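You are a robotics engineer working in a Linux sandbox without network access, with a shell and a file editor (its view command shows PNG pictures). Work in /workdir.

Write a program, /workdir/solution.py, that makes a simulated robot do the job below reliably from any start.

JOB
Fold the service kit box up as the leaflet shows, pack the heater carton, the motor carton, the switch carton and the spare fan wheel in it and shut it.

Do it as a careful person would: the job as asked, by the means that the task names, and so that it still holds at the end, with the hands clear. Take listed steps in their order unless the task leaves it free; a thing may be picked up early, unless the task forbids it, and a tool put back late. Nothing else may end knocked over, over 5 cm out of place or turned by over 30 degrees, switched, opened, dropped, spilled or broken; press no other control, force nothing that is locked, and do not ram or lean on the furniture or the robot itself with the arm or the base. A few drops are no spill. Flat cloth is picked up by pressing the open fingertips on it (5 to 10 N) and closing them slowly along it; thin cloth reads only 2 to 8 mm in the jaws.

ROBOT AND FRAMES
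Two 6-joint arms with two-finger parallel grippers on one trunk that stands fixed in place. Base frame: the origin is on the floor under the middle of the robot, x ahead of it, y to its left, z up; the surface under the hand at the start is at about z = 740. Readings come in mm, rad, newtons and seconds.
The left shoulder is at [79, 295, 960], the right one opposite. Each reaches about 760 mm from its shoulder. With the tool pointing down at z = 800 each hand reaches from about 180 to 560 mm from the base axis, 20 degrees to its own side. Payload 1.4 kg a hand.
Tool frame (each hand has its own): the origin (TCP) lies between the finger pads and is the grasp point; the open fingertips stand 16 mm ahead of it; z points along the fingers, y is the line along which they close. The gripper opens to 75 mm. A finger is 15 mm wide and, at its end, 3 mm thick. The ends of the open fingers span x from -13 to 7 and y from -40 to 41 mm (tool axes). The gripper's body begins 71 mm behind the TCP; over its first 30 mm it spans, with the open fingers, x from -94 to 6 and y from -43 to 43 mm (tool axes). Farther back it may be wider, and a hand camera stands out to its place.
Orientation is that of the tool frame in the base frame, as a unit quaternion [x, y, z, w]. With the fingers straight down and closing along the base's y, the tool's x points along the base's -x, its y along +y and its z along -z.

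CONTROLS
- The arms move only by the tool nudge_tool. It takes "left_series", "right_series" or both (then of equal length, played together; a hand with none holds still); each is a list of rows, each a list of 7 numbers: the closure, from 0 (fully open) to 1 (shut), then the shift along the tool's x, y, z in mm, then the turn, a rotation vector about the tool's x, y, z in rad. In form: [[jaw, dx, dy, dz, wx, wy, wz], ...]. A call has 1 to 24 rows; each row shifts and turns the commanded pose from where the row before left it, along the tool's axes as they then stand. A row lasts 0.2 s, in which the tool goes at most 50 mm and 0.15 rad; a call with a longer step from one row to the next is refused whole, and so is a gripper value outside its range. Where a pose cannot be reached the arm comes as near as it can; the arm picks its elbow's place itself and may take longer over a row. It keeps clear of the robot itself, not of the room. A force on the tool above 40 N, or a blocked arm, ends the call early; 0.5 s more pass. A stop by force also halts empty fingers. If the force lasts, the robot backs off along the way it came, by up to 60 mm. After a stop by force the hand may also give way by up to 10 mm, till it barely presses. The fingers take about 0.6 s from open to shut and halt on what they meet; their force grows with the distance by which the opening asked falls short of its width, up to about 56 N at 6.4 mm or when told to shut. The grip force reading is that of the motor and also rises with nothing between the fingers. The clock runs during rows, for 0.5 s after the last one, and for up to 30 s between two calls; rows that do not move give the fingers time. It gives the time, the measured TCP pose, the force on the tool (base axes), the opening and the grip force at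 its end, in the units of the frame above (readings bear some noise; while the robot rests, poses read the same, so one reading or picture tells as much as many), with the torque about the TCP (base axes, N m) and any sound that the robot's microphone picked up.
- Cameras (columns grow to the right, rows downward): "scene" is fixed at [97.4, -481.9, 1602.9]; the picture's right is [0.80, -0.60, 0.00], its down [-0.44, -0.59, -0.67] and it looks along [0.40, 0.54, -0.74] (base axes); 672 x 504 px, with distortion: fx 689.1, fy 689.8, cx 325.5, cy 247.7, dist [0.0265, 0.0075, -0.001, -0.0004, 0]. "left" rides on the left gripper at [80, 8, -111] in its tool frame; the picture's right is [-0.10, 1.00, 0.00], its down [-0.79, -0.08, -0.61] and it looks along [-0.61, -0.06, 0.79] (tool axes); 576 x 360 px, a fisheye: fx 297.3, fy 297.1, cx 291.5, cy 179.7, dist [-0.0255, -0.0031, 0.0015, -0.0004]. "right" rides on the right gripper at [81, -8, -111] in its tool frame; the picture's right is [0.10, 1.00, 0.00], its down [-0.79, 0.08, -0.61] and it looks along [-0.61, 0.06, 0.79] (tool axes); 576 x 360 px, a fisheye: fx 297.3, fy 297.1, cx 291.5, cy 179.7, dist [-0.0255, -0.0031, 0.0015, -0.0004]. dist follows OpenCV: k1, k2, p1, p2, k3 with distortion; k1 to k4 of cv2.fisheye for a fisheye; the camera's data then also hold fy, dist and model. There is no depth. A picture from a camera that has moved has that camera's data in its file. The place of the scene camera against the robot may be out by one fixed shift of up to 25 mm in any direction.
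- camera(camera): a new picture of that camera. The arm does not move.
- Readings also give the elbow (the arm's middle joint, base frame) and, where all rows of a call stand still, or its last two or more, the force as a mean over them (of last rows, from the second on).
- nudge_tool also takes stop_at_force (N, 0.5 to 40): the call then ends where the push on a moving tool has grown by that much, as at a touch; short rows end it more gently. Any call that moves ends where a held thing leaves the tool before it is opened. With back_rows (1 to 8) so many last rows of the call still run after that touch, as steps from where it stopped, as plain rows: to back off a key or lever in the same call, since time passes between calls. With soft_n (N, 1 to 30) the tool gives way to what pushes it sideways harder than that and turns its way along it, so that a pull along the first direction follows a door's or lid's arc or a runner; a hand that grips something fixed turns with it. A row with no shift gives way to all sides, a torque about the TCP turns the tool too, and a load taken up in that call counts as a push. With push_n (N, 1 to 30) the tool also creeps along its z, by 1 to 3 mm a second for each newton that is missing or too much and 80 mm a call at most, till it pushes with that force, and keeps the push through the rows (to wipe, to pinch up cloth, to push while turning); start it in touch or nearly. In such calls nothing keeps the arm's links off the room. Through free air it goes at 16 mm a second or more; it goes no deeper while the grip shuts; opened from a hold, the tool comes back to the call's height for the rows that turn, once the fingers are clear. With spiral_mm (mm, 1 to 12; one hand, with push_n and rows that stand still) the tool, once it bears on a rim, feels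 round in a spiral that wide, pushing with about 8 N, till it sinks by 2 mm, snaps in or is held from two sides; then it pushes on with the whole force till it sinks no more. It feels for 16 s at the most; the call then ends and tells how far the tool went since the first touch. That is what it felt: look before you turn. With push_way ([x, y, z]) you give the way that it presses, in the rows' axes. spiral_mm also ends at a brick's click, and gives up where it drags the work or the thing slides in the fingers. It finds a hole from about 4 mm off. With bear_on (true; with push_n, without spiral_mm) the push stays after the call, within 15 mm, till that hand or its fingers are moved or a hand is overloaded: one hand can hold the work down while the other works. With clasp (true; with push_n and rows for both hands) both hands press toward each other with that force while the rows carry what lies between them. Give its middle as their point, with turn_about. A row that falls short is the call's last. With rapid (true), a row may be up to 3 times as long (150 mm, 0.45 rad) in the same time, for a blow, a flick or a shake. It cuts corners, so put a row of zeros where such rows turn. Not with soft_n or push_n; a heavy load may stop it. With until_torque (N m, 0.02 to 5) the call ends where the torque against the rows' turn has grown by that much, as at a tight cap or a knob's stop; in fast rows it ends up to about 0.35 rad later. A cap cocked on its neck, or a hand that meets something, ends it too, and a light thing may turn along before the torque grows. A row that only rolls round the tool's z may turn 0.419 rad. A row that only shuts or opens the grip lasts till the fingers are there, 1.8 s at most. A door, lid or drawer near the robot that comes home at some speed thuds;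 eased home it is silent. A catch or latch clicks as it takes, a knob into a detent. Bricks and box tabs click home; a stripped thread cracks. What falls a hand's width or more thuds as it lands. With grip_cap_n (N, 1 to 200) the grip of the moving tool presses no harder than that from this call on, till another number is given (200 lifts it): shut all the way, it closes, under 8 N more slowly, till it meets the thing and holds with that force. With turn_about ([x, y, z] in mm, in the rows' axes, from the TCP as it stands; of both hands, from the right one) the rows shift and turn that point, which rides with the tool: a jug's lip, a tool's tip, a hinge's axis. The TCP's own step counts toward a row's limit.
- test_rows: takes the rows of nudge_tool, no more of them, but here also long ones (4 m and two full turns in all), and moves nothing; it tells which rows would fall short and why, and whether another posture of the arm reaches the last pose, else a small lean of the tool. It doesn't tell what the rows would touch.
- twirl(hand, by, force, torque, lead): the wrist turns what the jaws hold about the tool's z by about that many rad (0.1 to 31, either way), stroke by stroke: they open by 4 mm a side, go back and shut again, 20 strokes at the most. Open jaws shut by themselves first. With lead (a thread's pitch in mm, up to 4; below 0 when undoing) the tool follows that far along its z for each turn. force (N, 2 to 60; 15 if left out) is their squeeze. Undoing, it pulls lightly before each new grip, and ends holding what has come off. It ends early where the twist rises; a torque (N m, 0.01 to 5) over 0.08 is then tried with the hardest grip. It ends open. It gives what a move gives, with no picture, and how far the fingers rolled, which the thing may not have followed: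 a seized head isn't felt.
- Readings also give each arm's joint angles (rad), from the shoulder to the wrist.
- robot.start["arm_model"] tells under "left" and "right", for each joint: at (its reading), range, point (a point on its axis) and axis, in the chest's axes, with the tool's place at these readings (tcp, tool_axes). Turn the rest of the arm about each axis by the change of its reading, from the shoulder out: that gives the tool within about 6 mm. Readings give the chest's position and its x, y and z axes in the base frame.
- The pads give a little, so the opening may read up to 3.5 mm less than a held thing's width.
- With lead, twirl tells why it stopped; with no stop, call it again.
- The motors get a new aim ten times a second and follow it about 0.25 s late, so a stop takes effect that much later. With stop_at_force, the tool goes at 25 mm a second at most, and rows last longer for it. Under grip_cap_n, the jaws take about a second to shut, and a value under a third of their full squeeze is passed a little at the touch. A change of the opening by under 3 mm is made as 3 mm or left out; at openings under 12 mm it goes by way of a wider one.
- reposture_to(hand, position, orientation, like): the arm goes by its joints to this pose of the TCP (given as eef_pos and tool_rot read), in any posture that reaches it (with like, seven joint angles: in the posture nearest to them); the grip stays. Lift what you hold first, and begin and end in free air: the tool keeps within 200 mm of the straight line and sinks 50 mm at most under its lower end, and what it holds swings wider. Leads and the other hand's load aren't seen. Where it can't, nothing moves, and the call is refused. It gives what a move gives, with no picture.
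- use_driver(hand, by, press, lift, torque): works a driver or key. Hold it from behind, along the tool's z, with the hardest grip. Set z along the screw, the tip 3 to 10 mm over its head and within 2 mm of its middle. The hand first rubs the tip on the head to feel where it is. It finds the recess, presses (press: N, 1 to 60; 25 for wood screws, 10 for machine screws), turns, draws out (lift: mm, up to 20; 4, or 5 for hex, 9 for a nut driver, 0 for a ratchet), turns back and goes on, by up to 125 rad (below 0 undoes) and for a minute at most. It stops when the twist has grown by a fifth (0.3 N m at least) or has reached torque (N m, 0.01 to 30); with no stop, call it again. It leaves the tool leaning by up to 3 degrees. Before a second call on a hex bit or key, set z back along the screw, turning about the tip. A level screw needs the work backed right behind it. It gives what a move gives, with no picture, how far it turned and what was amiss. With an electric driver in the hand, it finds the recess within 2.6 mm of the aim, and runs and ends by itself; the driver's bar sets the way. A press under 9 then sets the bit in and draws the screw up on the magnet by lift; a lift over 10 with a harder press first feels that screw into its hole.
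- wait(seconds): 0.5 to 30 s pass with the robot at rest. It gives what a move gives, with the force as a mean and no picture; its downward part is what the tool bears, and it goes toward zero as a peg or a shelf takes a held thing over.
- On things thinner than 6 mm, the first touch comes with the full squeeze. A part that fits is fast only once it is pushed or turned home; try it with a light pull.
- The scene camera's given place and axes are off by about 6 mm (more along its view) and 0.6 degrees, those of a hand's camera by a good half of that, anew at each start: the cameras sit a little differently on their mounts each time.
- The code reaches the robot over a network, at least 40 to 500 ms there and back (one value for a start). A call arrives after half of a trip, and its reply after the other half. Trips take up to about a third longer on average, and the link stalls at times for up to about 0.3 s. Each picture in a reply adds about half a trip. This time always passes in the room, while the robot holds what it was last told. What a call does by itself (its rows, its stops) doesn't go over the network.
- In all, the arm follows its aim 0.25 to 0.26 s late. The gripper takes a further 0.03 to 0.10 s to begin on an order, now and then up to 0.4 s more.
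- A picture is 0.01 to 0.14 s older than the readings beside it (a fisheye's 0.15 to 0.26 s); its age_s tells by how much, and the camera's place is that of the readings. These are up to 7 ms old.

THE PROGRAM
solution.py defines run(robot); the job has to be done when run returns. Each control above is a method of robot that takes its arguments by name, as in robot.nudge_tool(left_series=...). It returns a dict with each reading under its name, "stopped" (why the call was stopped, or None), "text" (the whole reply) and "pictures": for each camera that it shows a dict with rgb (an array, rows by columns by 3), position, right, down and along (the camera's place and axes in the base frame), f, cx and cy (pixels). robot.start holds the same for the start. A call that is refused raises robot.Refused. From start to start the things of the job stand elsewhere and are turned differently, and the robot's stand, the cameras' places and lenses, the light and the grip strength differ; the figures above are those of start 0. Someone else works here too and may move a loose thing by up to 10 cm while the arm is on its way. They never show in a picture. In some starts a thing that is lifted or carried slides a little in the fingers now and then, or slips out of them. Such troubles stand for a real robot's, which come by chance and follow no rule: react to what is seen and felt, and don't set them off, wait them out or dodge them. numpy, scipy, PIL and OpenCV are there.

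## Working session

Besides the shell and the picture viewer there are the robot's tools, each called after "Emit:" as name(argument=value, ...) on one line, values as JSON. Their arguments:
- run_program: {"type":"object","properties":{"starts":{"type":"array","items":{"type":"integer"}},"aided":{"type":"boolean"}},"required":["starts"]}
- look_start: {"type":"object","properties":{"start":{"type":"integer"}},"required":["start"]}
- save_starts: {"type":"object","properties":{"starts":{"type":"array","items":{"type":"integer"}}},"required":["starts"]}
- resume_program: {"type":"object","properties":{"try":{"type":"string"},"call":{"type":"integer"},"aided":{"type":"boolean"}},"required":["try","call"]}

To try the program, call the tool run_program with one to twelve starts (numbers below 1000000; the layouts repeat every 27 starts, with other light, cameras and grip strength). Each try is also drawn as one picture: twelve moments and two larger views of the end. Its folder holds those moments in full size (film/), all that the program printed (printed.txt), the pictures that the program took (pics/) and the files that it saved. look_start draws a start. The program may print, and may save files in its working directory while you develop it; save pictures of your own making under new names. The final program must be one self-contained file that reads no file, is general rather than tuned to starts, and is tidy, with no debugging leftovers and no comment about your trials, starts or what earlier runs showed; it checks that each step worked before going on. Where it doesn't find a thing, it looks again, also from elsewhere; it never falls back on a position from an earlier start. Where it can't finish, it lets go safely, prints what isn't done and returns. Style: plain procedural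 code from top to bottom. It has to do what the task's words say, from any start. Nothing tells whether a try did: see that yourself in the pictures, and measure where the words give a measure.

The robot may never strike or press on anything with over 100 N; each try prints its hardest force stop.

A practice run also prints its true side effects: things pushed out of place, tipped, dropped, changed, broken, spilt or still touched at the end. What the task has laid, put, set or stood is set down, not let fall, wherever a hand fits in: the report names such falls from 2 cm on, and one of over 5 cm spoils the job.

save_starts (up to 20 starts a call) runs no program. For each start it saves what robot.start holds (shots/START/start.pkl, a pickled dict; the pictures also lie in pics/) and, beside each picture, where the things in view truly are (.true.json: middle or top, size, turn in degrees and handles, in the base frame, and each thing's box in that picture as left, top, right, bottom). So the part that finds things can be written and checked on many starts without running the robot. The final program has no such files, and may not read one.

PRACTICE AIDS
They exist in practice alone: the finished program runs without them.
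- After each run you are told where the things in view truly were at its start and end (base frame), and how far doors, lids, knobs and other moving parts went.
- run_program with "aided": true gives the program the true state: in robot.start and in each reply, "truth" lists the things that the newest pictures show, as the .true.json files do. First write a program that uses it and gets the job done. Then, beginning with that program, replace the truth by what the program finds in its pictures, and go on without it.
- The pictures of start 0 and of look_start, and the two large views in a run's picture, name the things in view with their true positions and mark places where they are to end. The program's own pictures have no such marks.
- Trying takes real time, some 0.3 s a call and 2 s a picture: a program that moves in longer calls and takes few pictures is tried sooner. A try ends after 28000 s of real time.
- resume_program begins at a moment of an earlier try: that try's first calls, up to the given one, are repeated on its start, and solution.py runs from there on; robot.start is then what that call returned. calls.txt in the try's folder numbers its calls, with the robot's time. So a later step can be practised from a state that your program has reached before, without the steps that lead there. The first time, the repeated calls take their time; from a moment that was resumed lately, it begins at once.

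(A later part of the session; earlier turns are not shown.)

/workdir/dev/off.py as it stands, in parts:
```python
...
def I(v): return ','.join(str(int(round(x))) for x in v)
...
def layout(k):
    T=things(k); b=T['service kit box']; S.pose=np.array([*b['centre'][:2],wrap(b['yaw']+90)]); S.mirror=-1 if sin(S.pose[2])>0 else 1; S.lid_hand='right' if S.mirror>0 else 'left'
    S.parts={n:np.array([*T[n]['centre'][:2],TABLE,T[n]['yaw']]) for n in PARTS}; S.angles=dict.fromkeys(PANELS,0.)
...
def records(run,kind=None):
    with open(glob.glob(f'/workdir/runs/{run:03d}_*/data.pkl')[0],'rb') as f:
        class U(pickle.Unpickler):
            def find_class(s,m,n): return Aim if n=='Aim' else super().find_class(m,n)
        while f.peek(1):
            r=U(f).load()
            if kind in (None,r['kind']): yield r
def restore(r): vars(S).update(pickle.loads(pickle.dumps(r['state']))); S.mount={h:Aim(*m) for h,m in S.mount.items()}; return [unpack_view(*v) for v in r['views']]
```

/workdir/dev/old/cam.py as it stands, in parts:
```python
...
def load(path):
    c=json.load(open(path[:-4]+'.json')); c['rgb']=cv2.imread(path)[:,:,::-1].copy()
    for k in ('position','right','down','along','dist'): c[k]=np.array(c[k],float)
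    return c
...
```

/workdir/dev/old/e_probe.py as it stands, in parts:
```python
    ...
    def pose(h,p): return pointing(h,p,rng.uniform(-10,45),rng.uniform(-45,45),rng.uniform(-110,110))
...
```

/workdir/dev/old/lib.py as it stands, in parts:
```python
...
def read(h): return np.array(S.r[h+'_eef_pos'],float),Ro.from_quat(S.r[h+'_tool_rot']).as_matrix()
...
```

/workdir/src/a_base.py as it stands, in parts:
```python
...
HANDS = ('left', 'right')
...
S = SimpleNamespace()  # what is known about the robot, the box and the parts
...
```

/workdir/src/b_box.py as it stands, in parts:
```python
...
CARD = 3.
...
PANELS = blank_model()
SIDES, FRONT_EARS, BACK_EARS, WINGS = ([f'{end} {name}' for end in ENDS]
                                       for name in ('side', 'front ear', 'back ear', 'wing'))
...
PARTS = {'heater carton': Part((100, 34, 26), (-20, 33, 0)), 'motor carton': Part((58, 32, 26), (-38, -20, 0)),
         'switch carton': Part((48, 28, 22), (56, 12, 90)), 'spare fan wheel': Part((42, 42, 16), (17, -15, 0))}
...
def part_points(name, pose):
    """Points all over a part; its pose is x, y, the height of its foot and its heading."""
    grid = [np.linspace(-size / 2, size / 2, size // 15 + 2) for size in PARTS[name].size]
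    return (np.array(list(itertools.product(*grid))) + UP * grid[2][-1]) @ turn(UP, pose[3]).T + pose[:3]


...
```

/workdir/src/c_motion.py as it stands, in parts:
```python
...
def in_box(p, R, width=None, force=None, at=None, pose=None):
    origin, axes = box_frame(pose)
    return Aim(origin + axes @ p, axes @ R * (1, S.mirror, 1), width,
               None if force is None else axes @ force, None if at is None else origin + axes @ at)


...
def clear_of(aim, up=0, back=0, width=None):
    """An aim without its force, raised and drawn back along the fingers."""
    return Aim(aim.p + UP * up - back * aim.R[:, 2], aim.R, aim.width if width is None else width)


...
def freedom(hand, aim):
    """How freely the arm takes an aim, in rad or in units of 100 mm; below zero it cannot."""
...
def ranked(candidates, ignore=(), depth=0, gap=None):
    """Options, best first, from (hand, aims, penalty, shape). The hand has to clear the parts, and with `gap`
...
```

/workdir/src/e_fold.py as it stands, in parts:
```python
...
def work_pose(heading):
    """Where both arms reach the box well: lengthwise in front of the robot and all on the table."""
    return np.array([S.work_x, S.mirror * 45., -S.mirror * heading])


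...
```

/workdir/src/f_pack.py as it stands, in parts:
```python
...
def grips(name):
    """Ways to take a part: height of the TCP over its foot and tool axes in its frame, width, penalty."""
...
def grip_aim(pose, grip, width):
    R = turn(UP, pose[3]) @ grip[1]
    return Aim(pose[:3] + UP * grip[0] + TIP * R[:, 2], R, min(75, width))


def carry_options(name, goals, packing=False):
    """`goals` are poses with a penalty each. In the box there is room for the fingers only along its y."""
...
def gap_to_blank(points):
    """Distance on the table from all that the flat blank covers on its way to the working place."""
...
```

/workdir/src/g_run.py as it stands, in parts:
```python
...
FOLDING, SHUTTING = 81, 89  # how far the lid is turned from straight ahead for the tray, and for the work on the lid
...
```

```bash
cd /workdir && sed -n 251,445p src/d_vision.py
```

```text
    return unpack(x)


def search_poses(views, cameras, centre, spans, steps):
    """Poses round `centre`, ordered by how well the box then lies on card in the pictures rather than on table."""
    fill = carried_by(placed((0, 0, 0), S.angles), MODEL.fill_panel, MODEL.fill)[::2]
    xs, ys, headings = (middle + np.arange(-span, span + 1, step) for middle, span, step in zip(centre, spans, steps))
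    shifts, scored = np.array(list(itertools.product(xs, ys, [0]))), []
    for heading in headings:
        points = shifts[:, None] + fill @ turn(UP, heading).T
        score = sum(sample(view.card - 1.5 * view.table, project(view, camera, points), 0).sum(1)
                    for view, camera in zip(views, cameras))
        scored.append((score.max(), np.r_[shifts[score.argmax(), :2], heading]))
    return [pose for _, pose in sorted(scored, key=lambda entry: -entry[0])]


EVERYTHING = family(['floor'])


def fit_box(views, pose, unsure):
    cameras, angles = [camera_of(view) for view in views], dict(S.angles)
    sure = ~family(unsure) if len(unsure) < 8 else EVERYTHING
    cameras, pose, angles = refine(views, cameras, pose, angles, (16, 8, 4), sure)
    for name in [name for name in NAMES[1:] if name in unsure]:
        def merit(angle):
            found, missed = agreement(views, cameras, pose, {**angles, name: angle}, family([name]))
            return found - .4 * missed - abs(angle - angles[name]) / 40

        angles[name] = max(np.arange(-3., 130, 2.5), key=merit)
    fitted, pose, angles = refine(views, [camera_of(view) for view in views], pose, angles, (6, 4, 2), EVERYTHING)
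    return pose, angles, *agreement(views, fitted, pose, angles, EVERYTHING)


def see_box(views, unsure=()):
    """Update the box's pose and hinge angles; of the hinges in `unsure` little is known beforehand."""
    fit = fit_box(views, S.pose, unsure)
    if fit[2] < 1.2 * fit[3]:
        pose = search_poses(views, map_cameras(views), S.pose, (130, 130, 40), (10, 10, 5))[0]
        fit = max(fit, fit_box(views, pose, unsure), key=lambda fit: fit[2] - .4 * fit[3])
    carried = [name for name in PARTS if is_packed(name)]
    before = box_frame(), S.pose[2]
    S.pose, S.angles = fit[:2]
    for name in carried:
        (origin, axes), heading = before
        S.parts[name] = np.r_[in_box((S.parts[name][:3] - origin) @ axes, axes).p, S.parts[name][3] + S.pose[2] - heading]


def map_cameras(views):
    return [camera_of(view) for view in views]


def look(hand, unsure=()):
    """Look at the box from where the hand is."""
    pose = S.pose
    see_box([snap(hand)], unsure)
    if abs(offset_to(pose) * (1, 1, 2.5)).max() > 30:
        raise Trouble('the box has moved')


def review(unsure=()):
    """Look at the box from both sides, with both hands out of the way."""
    for hand in HANDS:
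        go_home(hand)
    see_box([snap(hand) for hand in HANDS], unsure)


# ---------------------------------------------------------------- seeing the parts

def part_mask(name, view):
    return view.card > 2


def see_part(name, views):
    return name in S.parts


def table_is_free(points):
    """Whether the first pictures show bare table, or the blank on it, at and round these points."""
    ring = [(22 * cos(a), 22 * sin(a), 0) for a in range(0, 360, 45)]
    points = (points[points[:, 2] < TABLE + 1, None] + ring).reshape(-1, 3)
    return np.max([sample(view.table + view.card, project(view, camera_of(view), points))
                   for view in S.first_views], 0).min() > .5


def scan_table(shift=0):
    """Pictures of the whole table within reach."""
    views = []
    for hand in HANDS:
        go_home(other(hand))
        for x, lean in ((290, 0), (400, 27)):
            travel(hand, Aim(np.array([x + abs(shift) / 3, (230 + shift) * SIDE[hand], 975]),
                             turn(EY, -lean) @ frame(-UP, -EX), 75))
            views.append(snap(hand))
    go_home(HANDS[1])
    return views


def find_part(name):
    for shift in (0, 150, -130):
        if name in S.parts or see_part(name, scan_table(shift)):
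            return
    raise Trouble(f'the {name} is nowhere to be seen')


# ---------------------------------------------------------------- the first look round

def fit_blank(view, poses):
    """The camera's pose and that of the flat blank as one picture shows them, and how well it bears them out."""
    fits = []
    for pose in poses:
        pose = search_poses([view], map_cameras([view]), pose, (45, 45, 9), (5, 5, 3))[0]
        cameras, pose, _ = refine([view], map_cameras([view]), pose, S.angles, (20, 12, 6, 3, 2), EVERYTHING, 20)
        found, missed = agreement([view], cameras, pose, S.angles, EVERYTHING)
        fits.append((found - missed, cameras[0], pose))
    return max(fits, key=lambda fit: fit[0])


def find_blank():
    for shift in (0, -130, 150):
        views, fits = scan_table(shift), []
        for view in views:
            poses = search_poses([view], map_cameras([view]), (460, 0, 0), (200, 340, 175), (20, 20, 10))
            turned = next(pose for pose in poses if abs(wrap(pose[2] - poses[0][2])) > 100)
            fits.append(fit_blank(view, [poses[0], turned]))
        merit, _, pose = max(fits, key=lambda fit: fit[0])
        if merit > 50:
            return pose, views
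    raise GiveUp('the blank is nowhere to be seen')


def calibrate():
    """Find the errors of the arms' readings by looking at the resting blank from several postures."""
    middle, sightings = in_box([0, 55, 0], np.eye(3)).p, []
    for hand in HANDS:
        views = []
        for lean, side, roll, height in ((10, 0, 0, 150), (30, 25, -60, 100), (5, -25, 60, 100), (35, -10, 20, 75)):
            p = middle + [0, 50 * SIDE[hand], height]
            R = pointing(hand, p, lean, side * SIDE[hand], roll * SIDE[hand])
            toward = unit((shoulder(hand) - p) * (1, 1, 0))
            travel(hand, max((Aim(p + toward * back, R, 75) for back in range(0, 200, 10)),
                             key=lambda aim: min(.15, freedom(hand, aim))))
            views.append(snap(hand))
        go_home(hand)
        views.append(snap(hand))
        S.mount[hand] = mount = fit_mount(views)
        for view in views:
            merit, camera, pose = fit_blank(view, [S.pose])
            origin, axes = box_frame(pose)
            R = camera.R @ mount.R.T
            if merit > 30:
                sightings.append((hand, view.q, (camera.p - R @ mount.p - origin) @ axes, axes.T @ R))
    if min(sum(sighting[0] == hand for sighting in sightings) for hand in HANDS) < 3:
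        raise Trouble('the blank was not seen well enough')

    def residuals(x):
        (origin, axes), errors = box_frame(x[:3]), dict(zip(HANDS, x[3:].reshape(2, 9)))
        parts = [x[3:] / np.tile([.02, .02, .02, .05, .05, .05, 12, 12, 5], 2)]
        for hand, q, p, R in sightings:
            tool = corrected(hand, q, errors[hand])
            parts += [origin + axes @ p - tool.p, turn_vector(axes @ R @ tool.R.T) / .005]
        for hand in HANDS:
            p, R = np.array([300, 330 * SIDE[hand], 914]), frame(-UP, -EX)
            parts.append((corrected(hand, inverse(hand, p, R)[0], errors[hand]).p - p) / 5)
        return np.concatenate(parts)

    start = least_squares(residuals, np.r_[S.pose, np.zeros(18)], x_scale='jac').x
    fit = least_squares(residuals, start, x_scale='jac', loss='soft_l1', f_scale=2)
    if np.percentile(abs(fit.fun), 85) > 3.5:
        raise Trouble('the sightings of the blank disagree')
    S.pose, S.errors = fit.x[:3], dict(zip(HANDS, fit.x[3:].reshape(2, 9)))
    for hand in HANDS:
        S.aim[hand] = corrected(hand, inverse(hand, *S.sent[hand])[0])._replace(width=75)
    S.calibrated = True


def survey():
    def locate(_):
        S.pose, S.first_views = find_blank()
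        calibrate()

    S.calibrated = False
    insist('measure the blank', lambda: S.calibrated, locate, 3)
    S.mirror = -1 if sin(S.pose[2]) > 0 else 1
    S.lid_hand = 'right' if S.mirror > 0 else 'left'
    S.work_x = 402.
    for name in PARTS:
        see_part(name, S.first_views)
    review()
```

```bash
cd /workdir && cat > dev/t_pack.py <<'E'
exec(open('/workdir/dev/off.py').read())
for k in range(27):
    layout(k); flat=S.pose.copy(); P=dict(S.parts)
    need=[n[:2] for n in PARTS if gap_to_blank(part_points(n,S.parts[n]))<=40]
    S.pose=work_pose(SHUTTING); S.angles.update({n:89 for n in PANELS},back=4,lid=0,flap=60); S.angles.update(dict.fromkeys(WINGS,99)); out=[]
    for name in PARTS:
        x,y,h=PARTS[name].place; step=30 if 'fan' in name else 180
        goals=[(np.r_[in_box([x,y,CARD],np.eye(3)).p,S.pose[2]-90+h+m],0) for m in range(0,360,step)]
        o=carry_options(name,goals,True); s=f'{name[:2]}({I(S.parts[name][[0,1,3]])})'
        if name[:2] in need: s='['+s+']'
        elif o: s=name[:2]+f' {o[0].score:.2f}'
        else:
            ok=ranked((hand,[clear_of(grip_aim(S.parts[name],g,w+30),40,35),grip_aim(S.parts[name],g,w+30)],p,None) for hand in HANDS for g,w,p in grips(name)) if 0 else [freedom(hand,grip_aim(S.parts[name],g,w+30)) for hand in HANDS for g,w,p in grips(name)]
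            s+=f' NONE take {max(ok):.2f}'
        out.append(s)
    print(k,*out,sep=' | ')
E
time python3 dev/t_pack.py
```

```text
0 | he 0.20 | mo(699,87,119) NONE take -0.23 | sw(654,-62,-114) NONE take -0.05 | sp 0.25
1 | he 0.25 | mo 0.20 | sw 0.22 | [sp(454,-291,149)]
2 | he(696,70,-30) NONE take -0.04 | [mo(268,73,128)] | [sw(260,-146,-55)] | sp 0.25
3 | he 0.25 | [mo(389,259,144)] | sw 0.27 | sp 0.25
4 | he 0.25 | mo(687,346,70) NONE take 0.17 | [sw(424,-135,-19)] | sp 0.06
5 | [he(442,275,2)] | mo 0.02 | sw 0.27 | [sp(513,-282,-163)]
6 | he 0.25 | mo 0.30 | sw 0.04 | [sp(625,-237,-135)]
7 | he 0.25 | mo(761,452,-88) NONE take -0.24 | [sw(412,-212,-134)] | [sp(377,-316,142)]
8 | he -0.07 | [mo(645,148,-15)] | sw 0.27 | [sp(346,-251,64)]
9 | [he(422,252,-146)] | mo(713,84,162) NONE take -0.13 | sw 0.27 | [sp(401,-283,-90)]
10 | [he(425,335,-28)] | mo 0.02 | [sw(271,-198,157)] | [sp(480,-258,-17)]
11 | he 0.25 | mo 0.28 | [sw(343,-269,163)] | [sp(380,-144,146)]
12 | he -0.00 | mo(633,182,-94) NONE take 0.31 | sw 0.27 | sp 0.30
13 | he 0.25 | mo 0.03 | [sw(313,-214,-41)] | [sp(586,-106,8)]
14 | he 0.25 | mo 0.25 | [sw(300,-122,-45)] | [sp(638,-204,2)]
15 | he 0.00 | mo 0.30 | sw 0.06 | sp 0.25
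16 | he 0.20 | [mo(462,330,46)] | sw 0.27 | sp 0.25
17 | he 0.20 | [mo(478,480,19)] | [sw(533,-162,16)] | [sp(307,-187,47)]
18 | he 0.22 | mo 0.20 | [sw(408,-160,-38)] | [sp(532,-163,121)]
19 | [he(357,214,-95)] | [mo(585,-88,95)] | sw(570,-512,172) NONE take 0.56 | sp 0.25
20 | he 0.25 | mo 0.20 | [sw(294,-43,53)] | [sp(549,-240,71)]
21 | he 0.25 | mo 0.05 | [sw(602,-188,72)] | sp -0.01
22 | [he(449,270,-89)] | mo(654,211,-115) NONE take 0.17 | [sw(509,-365,104)] | sp 0.20
23 | [he(471,377,165)] | mo 0.04 | [sw(407,-181,-27)] | sp 0.30
24 | [he(287,259,127)] | mo 0.30 | sw 0.06 | sp 0.25
25 | he 0.25 | mo 0.20 | sw 0.06 | [sp(324,-224,-99)]
26 | [he(345,362,-177)] | mo(616,331,-78) NONE take 0.57 | [sw(382,-192,-148)] | [sp(296,-179,173)]
real	0m7.858s
user	0m7.989s
sys	0m0.052s
```

```bash
cd /workdir
python3 - <<'E'
exec(open('/workdir/dev/off.py').read())
ims=[]
for run in (90,91,95):
    for r in records(run,'part'):
        print(run,r['n'],r['name'],r['where'],len(r['views']))
        if run!=90 or r['name'][0]=='h':
            for v in r['views']: ims.append(cv2.imdecode(v[4],1)[...,::-1])
ims=ims[:15]
while len(ims)%3: ims.append(ims[0]*0)
cv2.imwrite('v/s.png',np.vstack([np.hstack(ims[i:i+3]) for i in range(0,len(ims),3)])[:1440])
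E
```

```text
90 41 heater carton survey:953 4
90 41 motor carton survey:953 4
90 41 switch carton survey:953 4
90 41 spare fan wheel survey:953 4
90 52 heater carton carry:1480<park 1
90 62 heater carton carry:1501<park 1
90 71 spare fan wheel carry:1480<park 1
91 71 spare fan wheel carry:1481<park 1
91 73 spare fan wheel carry:1481<park 1
95 676 heater carton carry:1489<pack 1
95 678 heater carton carry:1489<pack 1
95 689 heater carton carry:1507<pack 1
95 697 motor carton carry:1489<pack 1
95 699 motor carton carry:1489<pack 1
```

View /workdir/v/s.png

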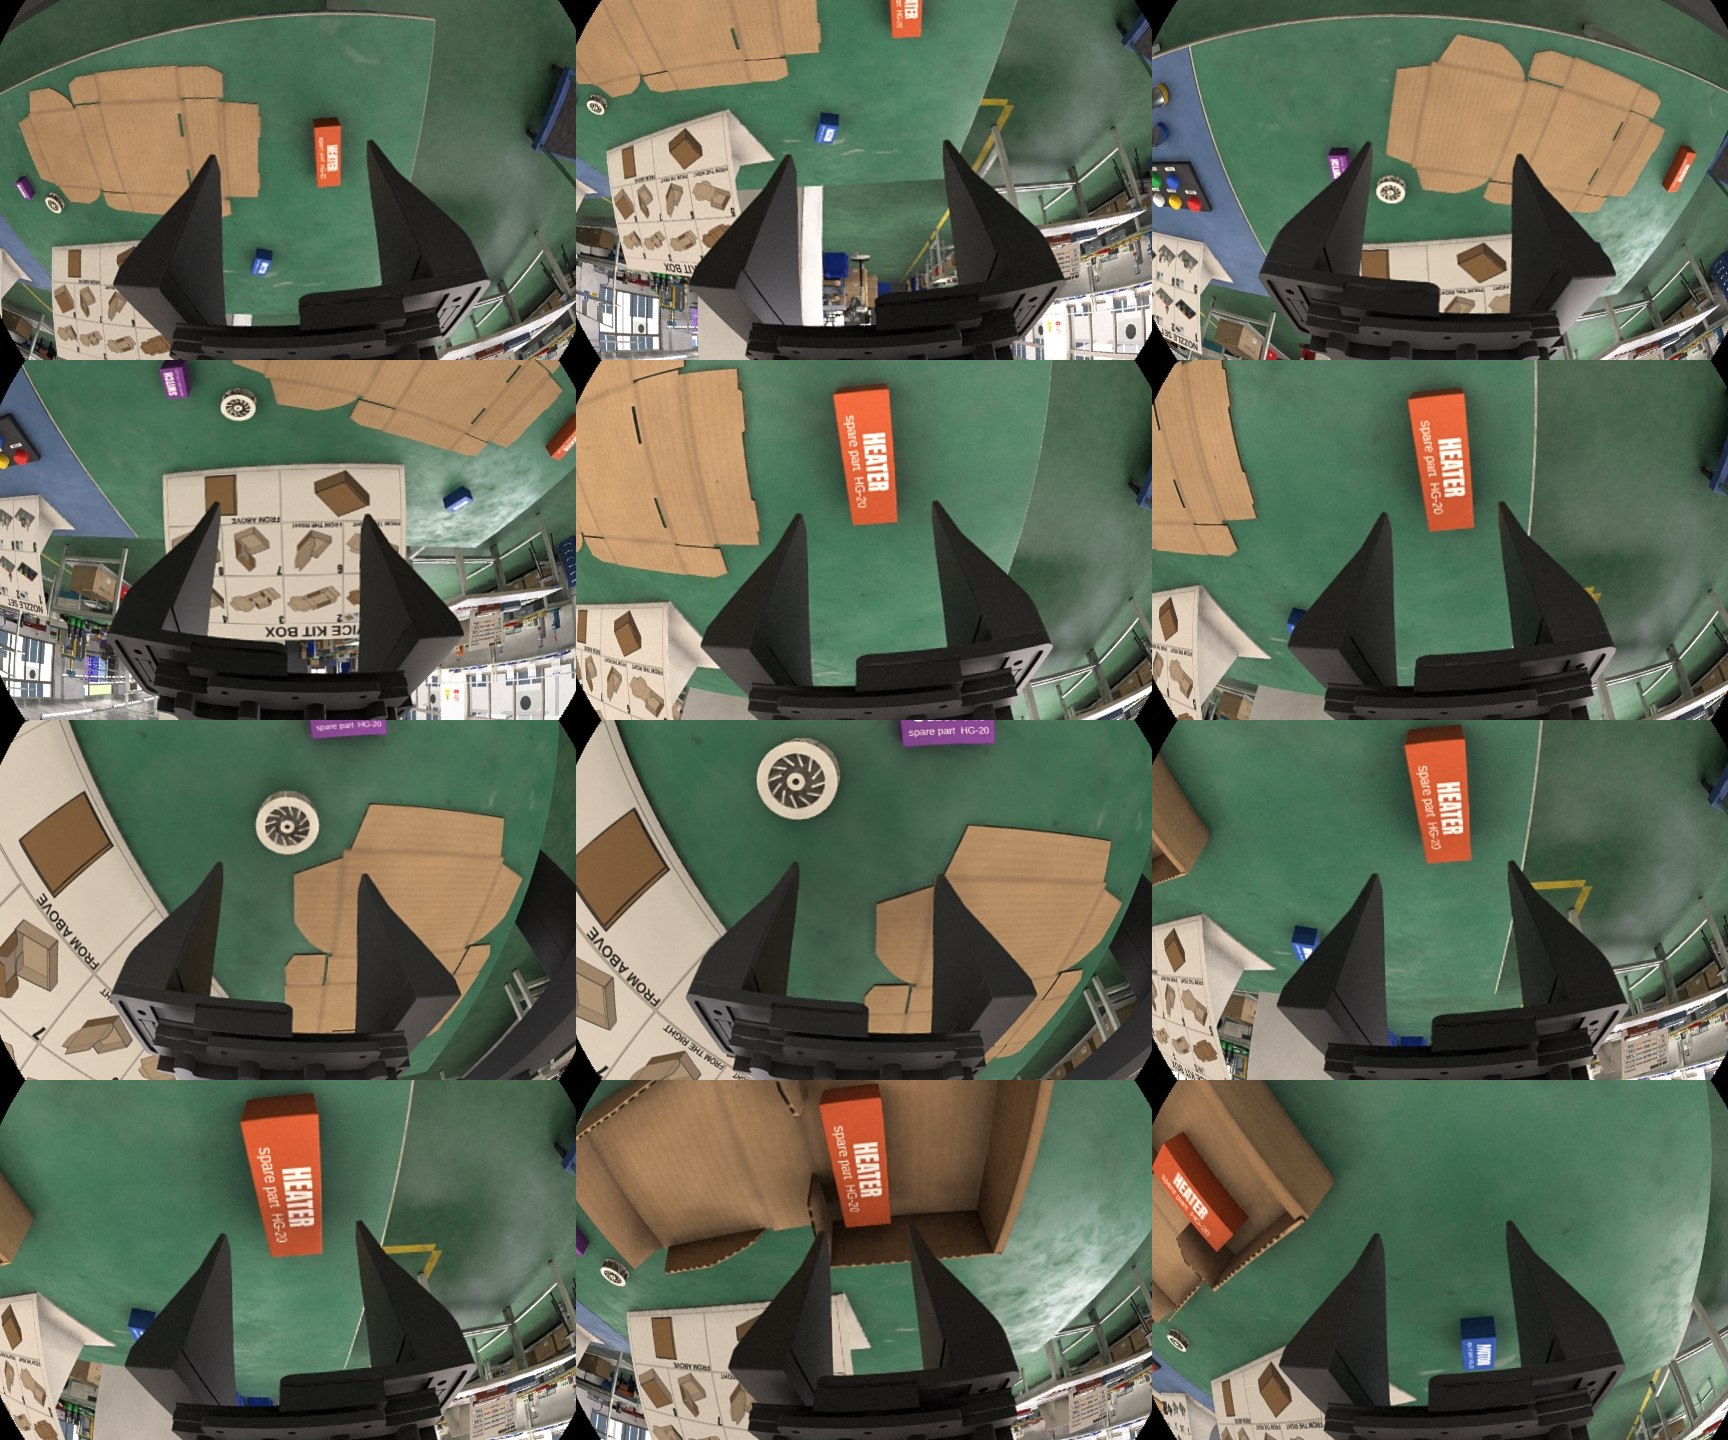

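```bash
cd /workdir && python3 - <<'E'
exec(open('/workdir/dev/off.py').read())
from PIL import Image
st={n:[] for n in PARTS}; crops=[]
for k in range(27):
    for c in ('left','right'):
        t=json.load(open(f'shots/{k}/pics/000_{c}.true.json')); t=t.get('things',t) if isinstance(t,dict) else t
        im=np.array(Image.open(f'shots/{k}/pics/000_{c}.png').convert('RGB')).astype(np.float32)
        g=gaussian_filter(im,(.6,.6,0)); L=np.log(g+6); rg=L[...,0]-L[...,1]; gb=L[...,1]-L[...,2]
        for x in t:
            if x['name'] in PARTS:
                key=[q for q in x if 'box' in q][0]; l,tp,r,b=map(int,x[key]); sl=np.s_[max(tp,0):b,max(l,0):r]
                a,bb,v=rg[sl].ravel(),gb[sl].ravel(),g[sl].max(2).ravel()
                if len(a)<150: continue
                n=x['name']; sc={'h':a,'m':-bb-a,'sw':a-bb,'sp':g[sl].min(2).ravel()}[n[0] if n[0]!='s' else n[:2]]
                i=np.argsort(-sc)[len(a)//20:len(a)//(4 if n[1]!='p' else 7)]
                st[n].append((np.median(a[i]),np.median(bb[i]),np.median(v[i])))
                if n[1]=='p' and r-l>12: crops.append(cv2.resize(im[max(tp-5,0):b+5,max(l-5,0):r+5],(120,120),interpolation=cv2.INTER_CUBIC))
for n,s in st.items(): print(n,len(s),*[np.round(np.percentile(np.array(s)[:,i],[0,10,50,90,100]),2) for i in range(3)])
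r=list(records(91,'part'))[-1]; im=cv2.imdecode(r['views'][0][4],1); crops=crops[:23]+[cv2.resize(im[5:115,165:275],(120,120)).astype(np.float32)]
while len(crops)%8: crops.append(crops[0]*0)
cv2.imwrite('v/s.png',np.vstack([np.hstack(crops[i:i+8]) for i in range(0,len(crops),8)]).clip(0,255)[...,::-1].astype(np.uint8))
E
```

```text
Traceback (most recent call last):
  File "<stdin>", line 11, in <module>
IndexError: list index out of range
```

View /workdir/v/s.png

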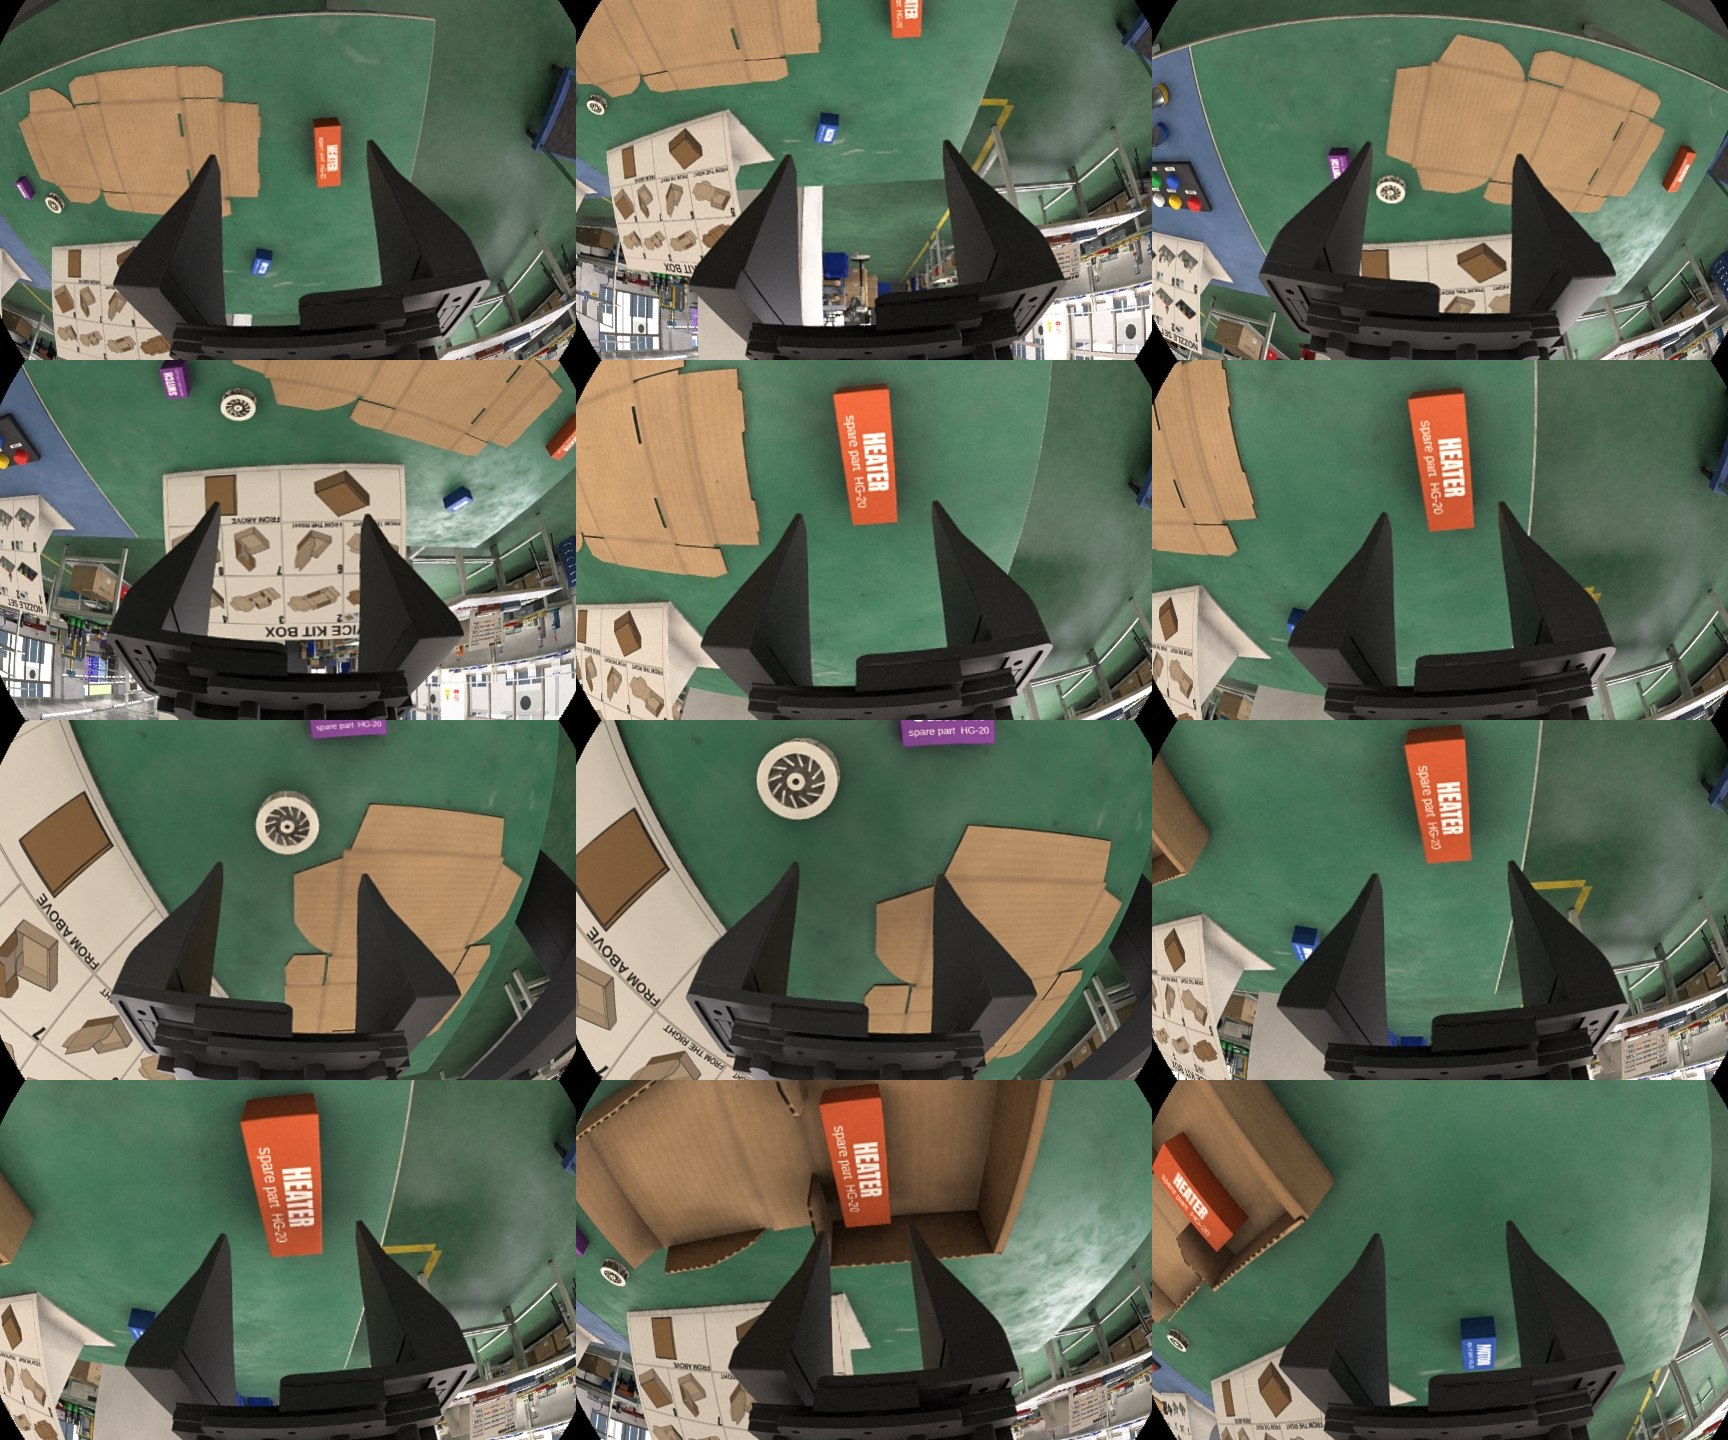

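```bash
cd /workdir && python3 - <<'E'
import json
t=json.load(open('shots/5/pics/000_left.true.json')); t=t.get('things',t) if isinstance(t,dict) else t
print([x for x in t if 'heater' in x['name']])
E
```

```text
[{'name': 'heater carton', 'centre': [442.0, 275.0, 753.0], 'size': [100.0, 34.0, 26.0], 'yaw': 2.0, 'tilt': 0, 'foot_top_z': [740.0, 766.0], 'box': [408, 128, 445, 191]}]
```

```bash
cd /workdir && python3 - <<'E'
exec(open('/workdir/dev/off.py').read())
from PIL import Image
st={n:[] for n in PARTS}; crops=[]
for k in range(27):
    for c in ('left','right'):
        t=json.load(open(f'shots/{k}/pics/000_{c}.true.json')); t=t.get('things',t) if isinstance(t,dict) else t
        im=np.array(Image.open(f'shots/{k}/pics/000_{c}.png').convert('RGB')).astype(np.float32)
        g=gaussian_filter(im,(.6,.6,0)); L=np.log(g+6); rg=L[...,0]-L[...,1]; gb=L[...,1]-L[...,2]
        for x in t:
            if x['name'] in PARTS and 'box' in x:
                l,tp,r,b=map(int,x['box']); sl=np.s_[max(tp,0):b,max(l,0):r]
                a,bb,v=rg[sl].ravel(),gb[sl].ravel(),g[sl].max(2).ravel()
                if len(a)<150: continue
                n=x['name']; sc={'h':a,'m':-bb-a,'sw':a-bb,'sp':g[sl].min(2).ravel()}[n[0] if n[0]!='s' else n[:2]]
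                i=np.argsort(-sc)[len(a)//20:len(a)//(4 if n[1]!='p' else 7)]
                st[n].append((np.median(a[i]),np.median(bb[i]),np.median(v[i])))
                if n[1]=='p' and r-l>12: crops.append(cv2.resize(im[max(tp-5,0):b+5,max(l-5,0):r+5],(110,110),interpolation=cv2.INTER_CUBIC))
for n,s in st.items(): print(n,len(s),*[np.round(np.percentile(np.array(s)[:,i],[0,10,50,90,100]),2) for i in range(3)])
r=list(records(91,'part'))[-1]; im=cv2.imdecode(r['views'][0][4],1); crops=crops[:23]+[cv2.resize(im[5:115,165:275],(110,110)).astype(np.float32)]
while len(crops)%8: crops.append(crops[0]*0)
cv2.imwrite('v/s2.png',np.vstack([np.hstack(crops[i:i+8]) for i in range(0,len(crops),8)]).clip(0,255)[...,::-1].astype(np.uint8))
E
```

```text
heater carton 48 [0.47 0.67 0.72 0.79 0.86] [0.23 0.42 0.58 0.67 0.75] [ 60.89  77.54 148.75 225.4  249.57]
motor carton 42 [-0.63 -0.56 -0.48 -0.34 -0.11] [-0.51 -0.49 -0.44 -0.33  0.3 ] [ 40.96  53.5   61.52 137.39 164.93]
switch carton 50 [0.09 0.44 0.54 0.6  0.62] [-0.65 -0.62 -0.54 -0.45  0.39] [ 35.44  46.43  85.71 149.98 194.33]
spare fan wheel 47 [-0.15 -0.    0.04  0.09  0.23] [0.03 0.09 0.14 0.2  0.4 ] [104.39 177.67 207.6  240.8  254.47]
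```

View /workdir/v/s2.png

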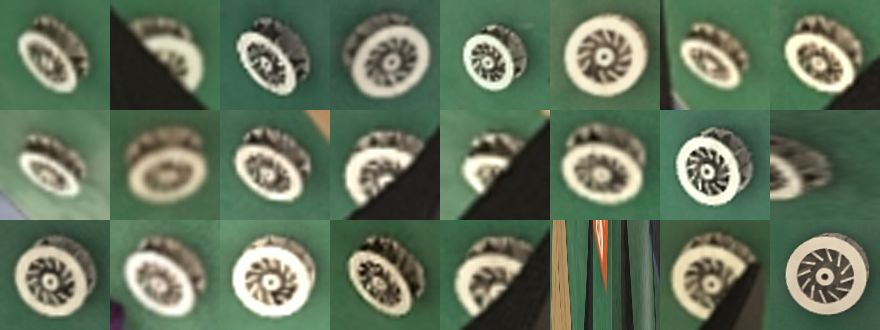

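```bash
cd /workdir && python3 - <<'E'
exec(open('/workdir/dev/off.py').read())
from PIL import Image
rows=[]
for k in range(27):
    for c in ('left','right'):
        im=np.array(Image.open(f'shots/{k}/pics/000_{c}.png').convert('RGB')).astype(np.float32)
        g=gaussian_filter(im,(.6,.6,0)); L=np.log(g+6); rg=L[...,0]-L[...,1]; gb=L[...,1]-L[...,2]; v=g.max(2)
        card=cv2.erode(((rg>.1)&(rg<.55)&(gb>.18)&(v>60)).astype(np.uint8),np.ones((9,9)))>0
        tab=cv2.erode(((rg<-.15)&(gb>-.02)&(v>50)).astype(np.uint8),np.ones((9,9)))>0
        t=json.load(open(f'shots/{k}/pics/000_{c}.true.json')); t=t.get('things',t) if isinstance(t,dict) else t
        h=[np.nan]*2
        for x in t:
            if x['name']=='heater carton' and 'box' in x:
                l,tp,r,b=map(int,x['box']); sl=np.s_[max(tp,0):b,max(l,0):r]; m=cv2.erode((rg[sl]>.45).astype(np.uint8),np.ones((3,3)))>0
                if m.sum()>30: h=[np.median(rg[sl][m]),np.median(gb[sl][m])]
        if card.sum()>500: rows.append([np.median(rg[card]),np.median(gb[card]),np.median(v[card]),np.median(rg[tab]),np.median(gb[tab]),np.median(v[tab]),*h,h[0]-np.median(rg[card]),h[1]-np.median(gb[card])])
rows=np.array(rows); np.set_printoptions(suppress=True,linewidth=150); print('card rg gb v | table rg gb v | heater rg gb | diff'); print(np.round(np.nanpercentile(rows,[0,10,50,90,100],axis=0),2))
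r=list(records(95,'part'))[2]; v=restore(r)[0]; L=np.log(v.image+6)
for n,(x,y) in dict(floor=(130,90),wall=(330,165),darkcorner=(235,120),wall2=(440,70),lid=(30,110),heater=(275,30),hside=(275,8)).items(): print(n,I(v.image[y,x]),np.round([L[y,x,0]-L[y,x,1],L[y,x,1]-L[y,x,2]],2))
E
```

```text
Traceback (most recent call last):
  File "<stdin>", line 14, in <module>
cv2.error: OpenCV(4.12.0) /io/opencv/modules/imgproc/src/morph.dispatch.cpp:1025: error: (-215:Assertion failed) !src.empty() in function 'erode'
```

```bash
cd /workdir && python3 - <<'E'
exec(open('/workdir/dev/off.py').read())
from PIL import Image
rows=[]
for k in range(27):
    for c in ('left','right'):
        im=np.array(Image.open(f'shots/{k}/pics/000_{c}.png').convert('RGB')).astype(np.float32)
        g=gaussian_filter(im,(.6,.6,0)); L=np.log(g+6); rg=L[...,0]-L[...,1]; gb=L[...,1]-L[...,2]; v=g.max(2)
        card=cv2.erode(((rg>.1)&(rg<.55)&(gb>.18)&(v>60)).astype(np.uint8),np.ones((9,9)))>0
        tab=cv2.erode(((rg<-.15)&(gb>-.02)&(v>50)).astype(np.uint8),np.ones((9,9)))>0
        t=json.load(open(f'shots/{k}/pics/000_{c}.true.json')); t=t.get('things',t) if isinstance(t,dict) else t
        h=[np.nan]*2
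        for x in t:
            if x['name']=='heater carton' and 'box' in x:
                l,tp,r,b=map(int,x['box']); sl=np.s_[max(tp,0):max(b,0),max(l,0):max(r,0)]; m=(cv2.erode((rg>.45).astype(np.uint8),np.ones((3,3)))>0)[sl]
                if m.sum()>30: h=[np.median(rg[sl][m]),np.median(gb[sl][m])]
        if card.sum()>500: rows.append([np.median(rg[card]),np.median(gb[card]),np.median(v[card]),np.median(rg[tab]),np.median(gb[tab]),np.median(v[tab]),*h,h[0]-np.median(rg[card]),h[1]-np.median(gb[card])])
rows=np.array(rows); np.set_printoptions(suppress=True,linewidth=150); print('card rg gb v | table rg gb v | heater rg gb | diff'); print(np.round(np.nanpercentile(rows,[0,10,50,90,100],axis=0),2))
r=list(records(95,'part'))[2]; v=restore(r)[0]; L=np.log(v.image+6)
for n,(x,y) in dict(floor=(130,90),wall=(330,165),darkcorner=(235,120),wall2=(440,70),lid=(30,110),heater=(275,30),hside=(275,8)).items(): print(n,I(v.image[y,x]),np.round([L[y,x,0]-L[y,x,1],L[y,x,1]-L[y,x,2]],2))
E
```

```text
card rg gb v | table rg gb v | heater rg gb | diff
[[  0.18   0.26 138.86  -0.44   0.18  70.83   0.65   0.38   0.44   0.01]
 [  0.2    0.32 154.25  -0.38   0.24  90.67   0.7    0.44   0.46   0.1 ]
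 [  0.24   0.37 171.8   -0.34   0.29 106.69   0.74   0.59   0.51   0.22]
 [  0.29   0.4  205.46  -0.3    0.33 122.12   0.79   0.69   0.53   0.31]
 [  0.32   0.43 245.    -0.27   0.34 143.06   0.84   0.73   0.55   0.33]]
floor 168,131,93 [0.24 0.32]
wall 65,44,28 [0.34 0.38]
darkcorner 75,56,41 [0.27 0.28]
wall2 88,60,37 [0.35 0.44]
lid 139,106,76 [0.26 0.3 ]
heater 210,89,51 [0.82 0.51]
hside 67,29,15 [0.74 0.53]
```

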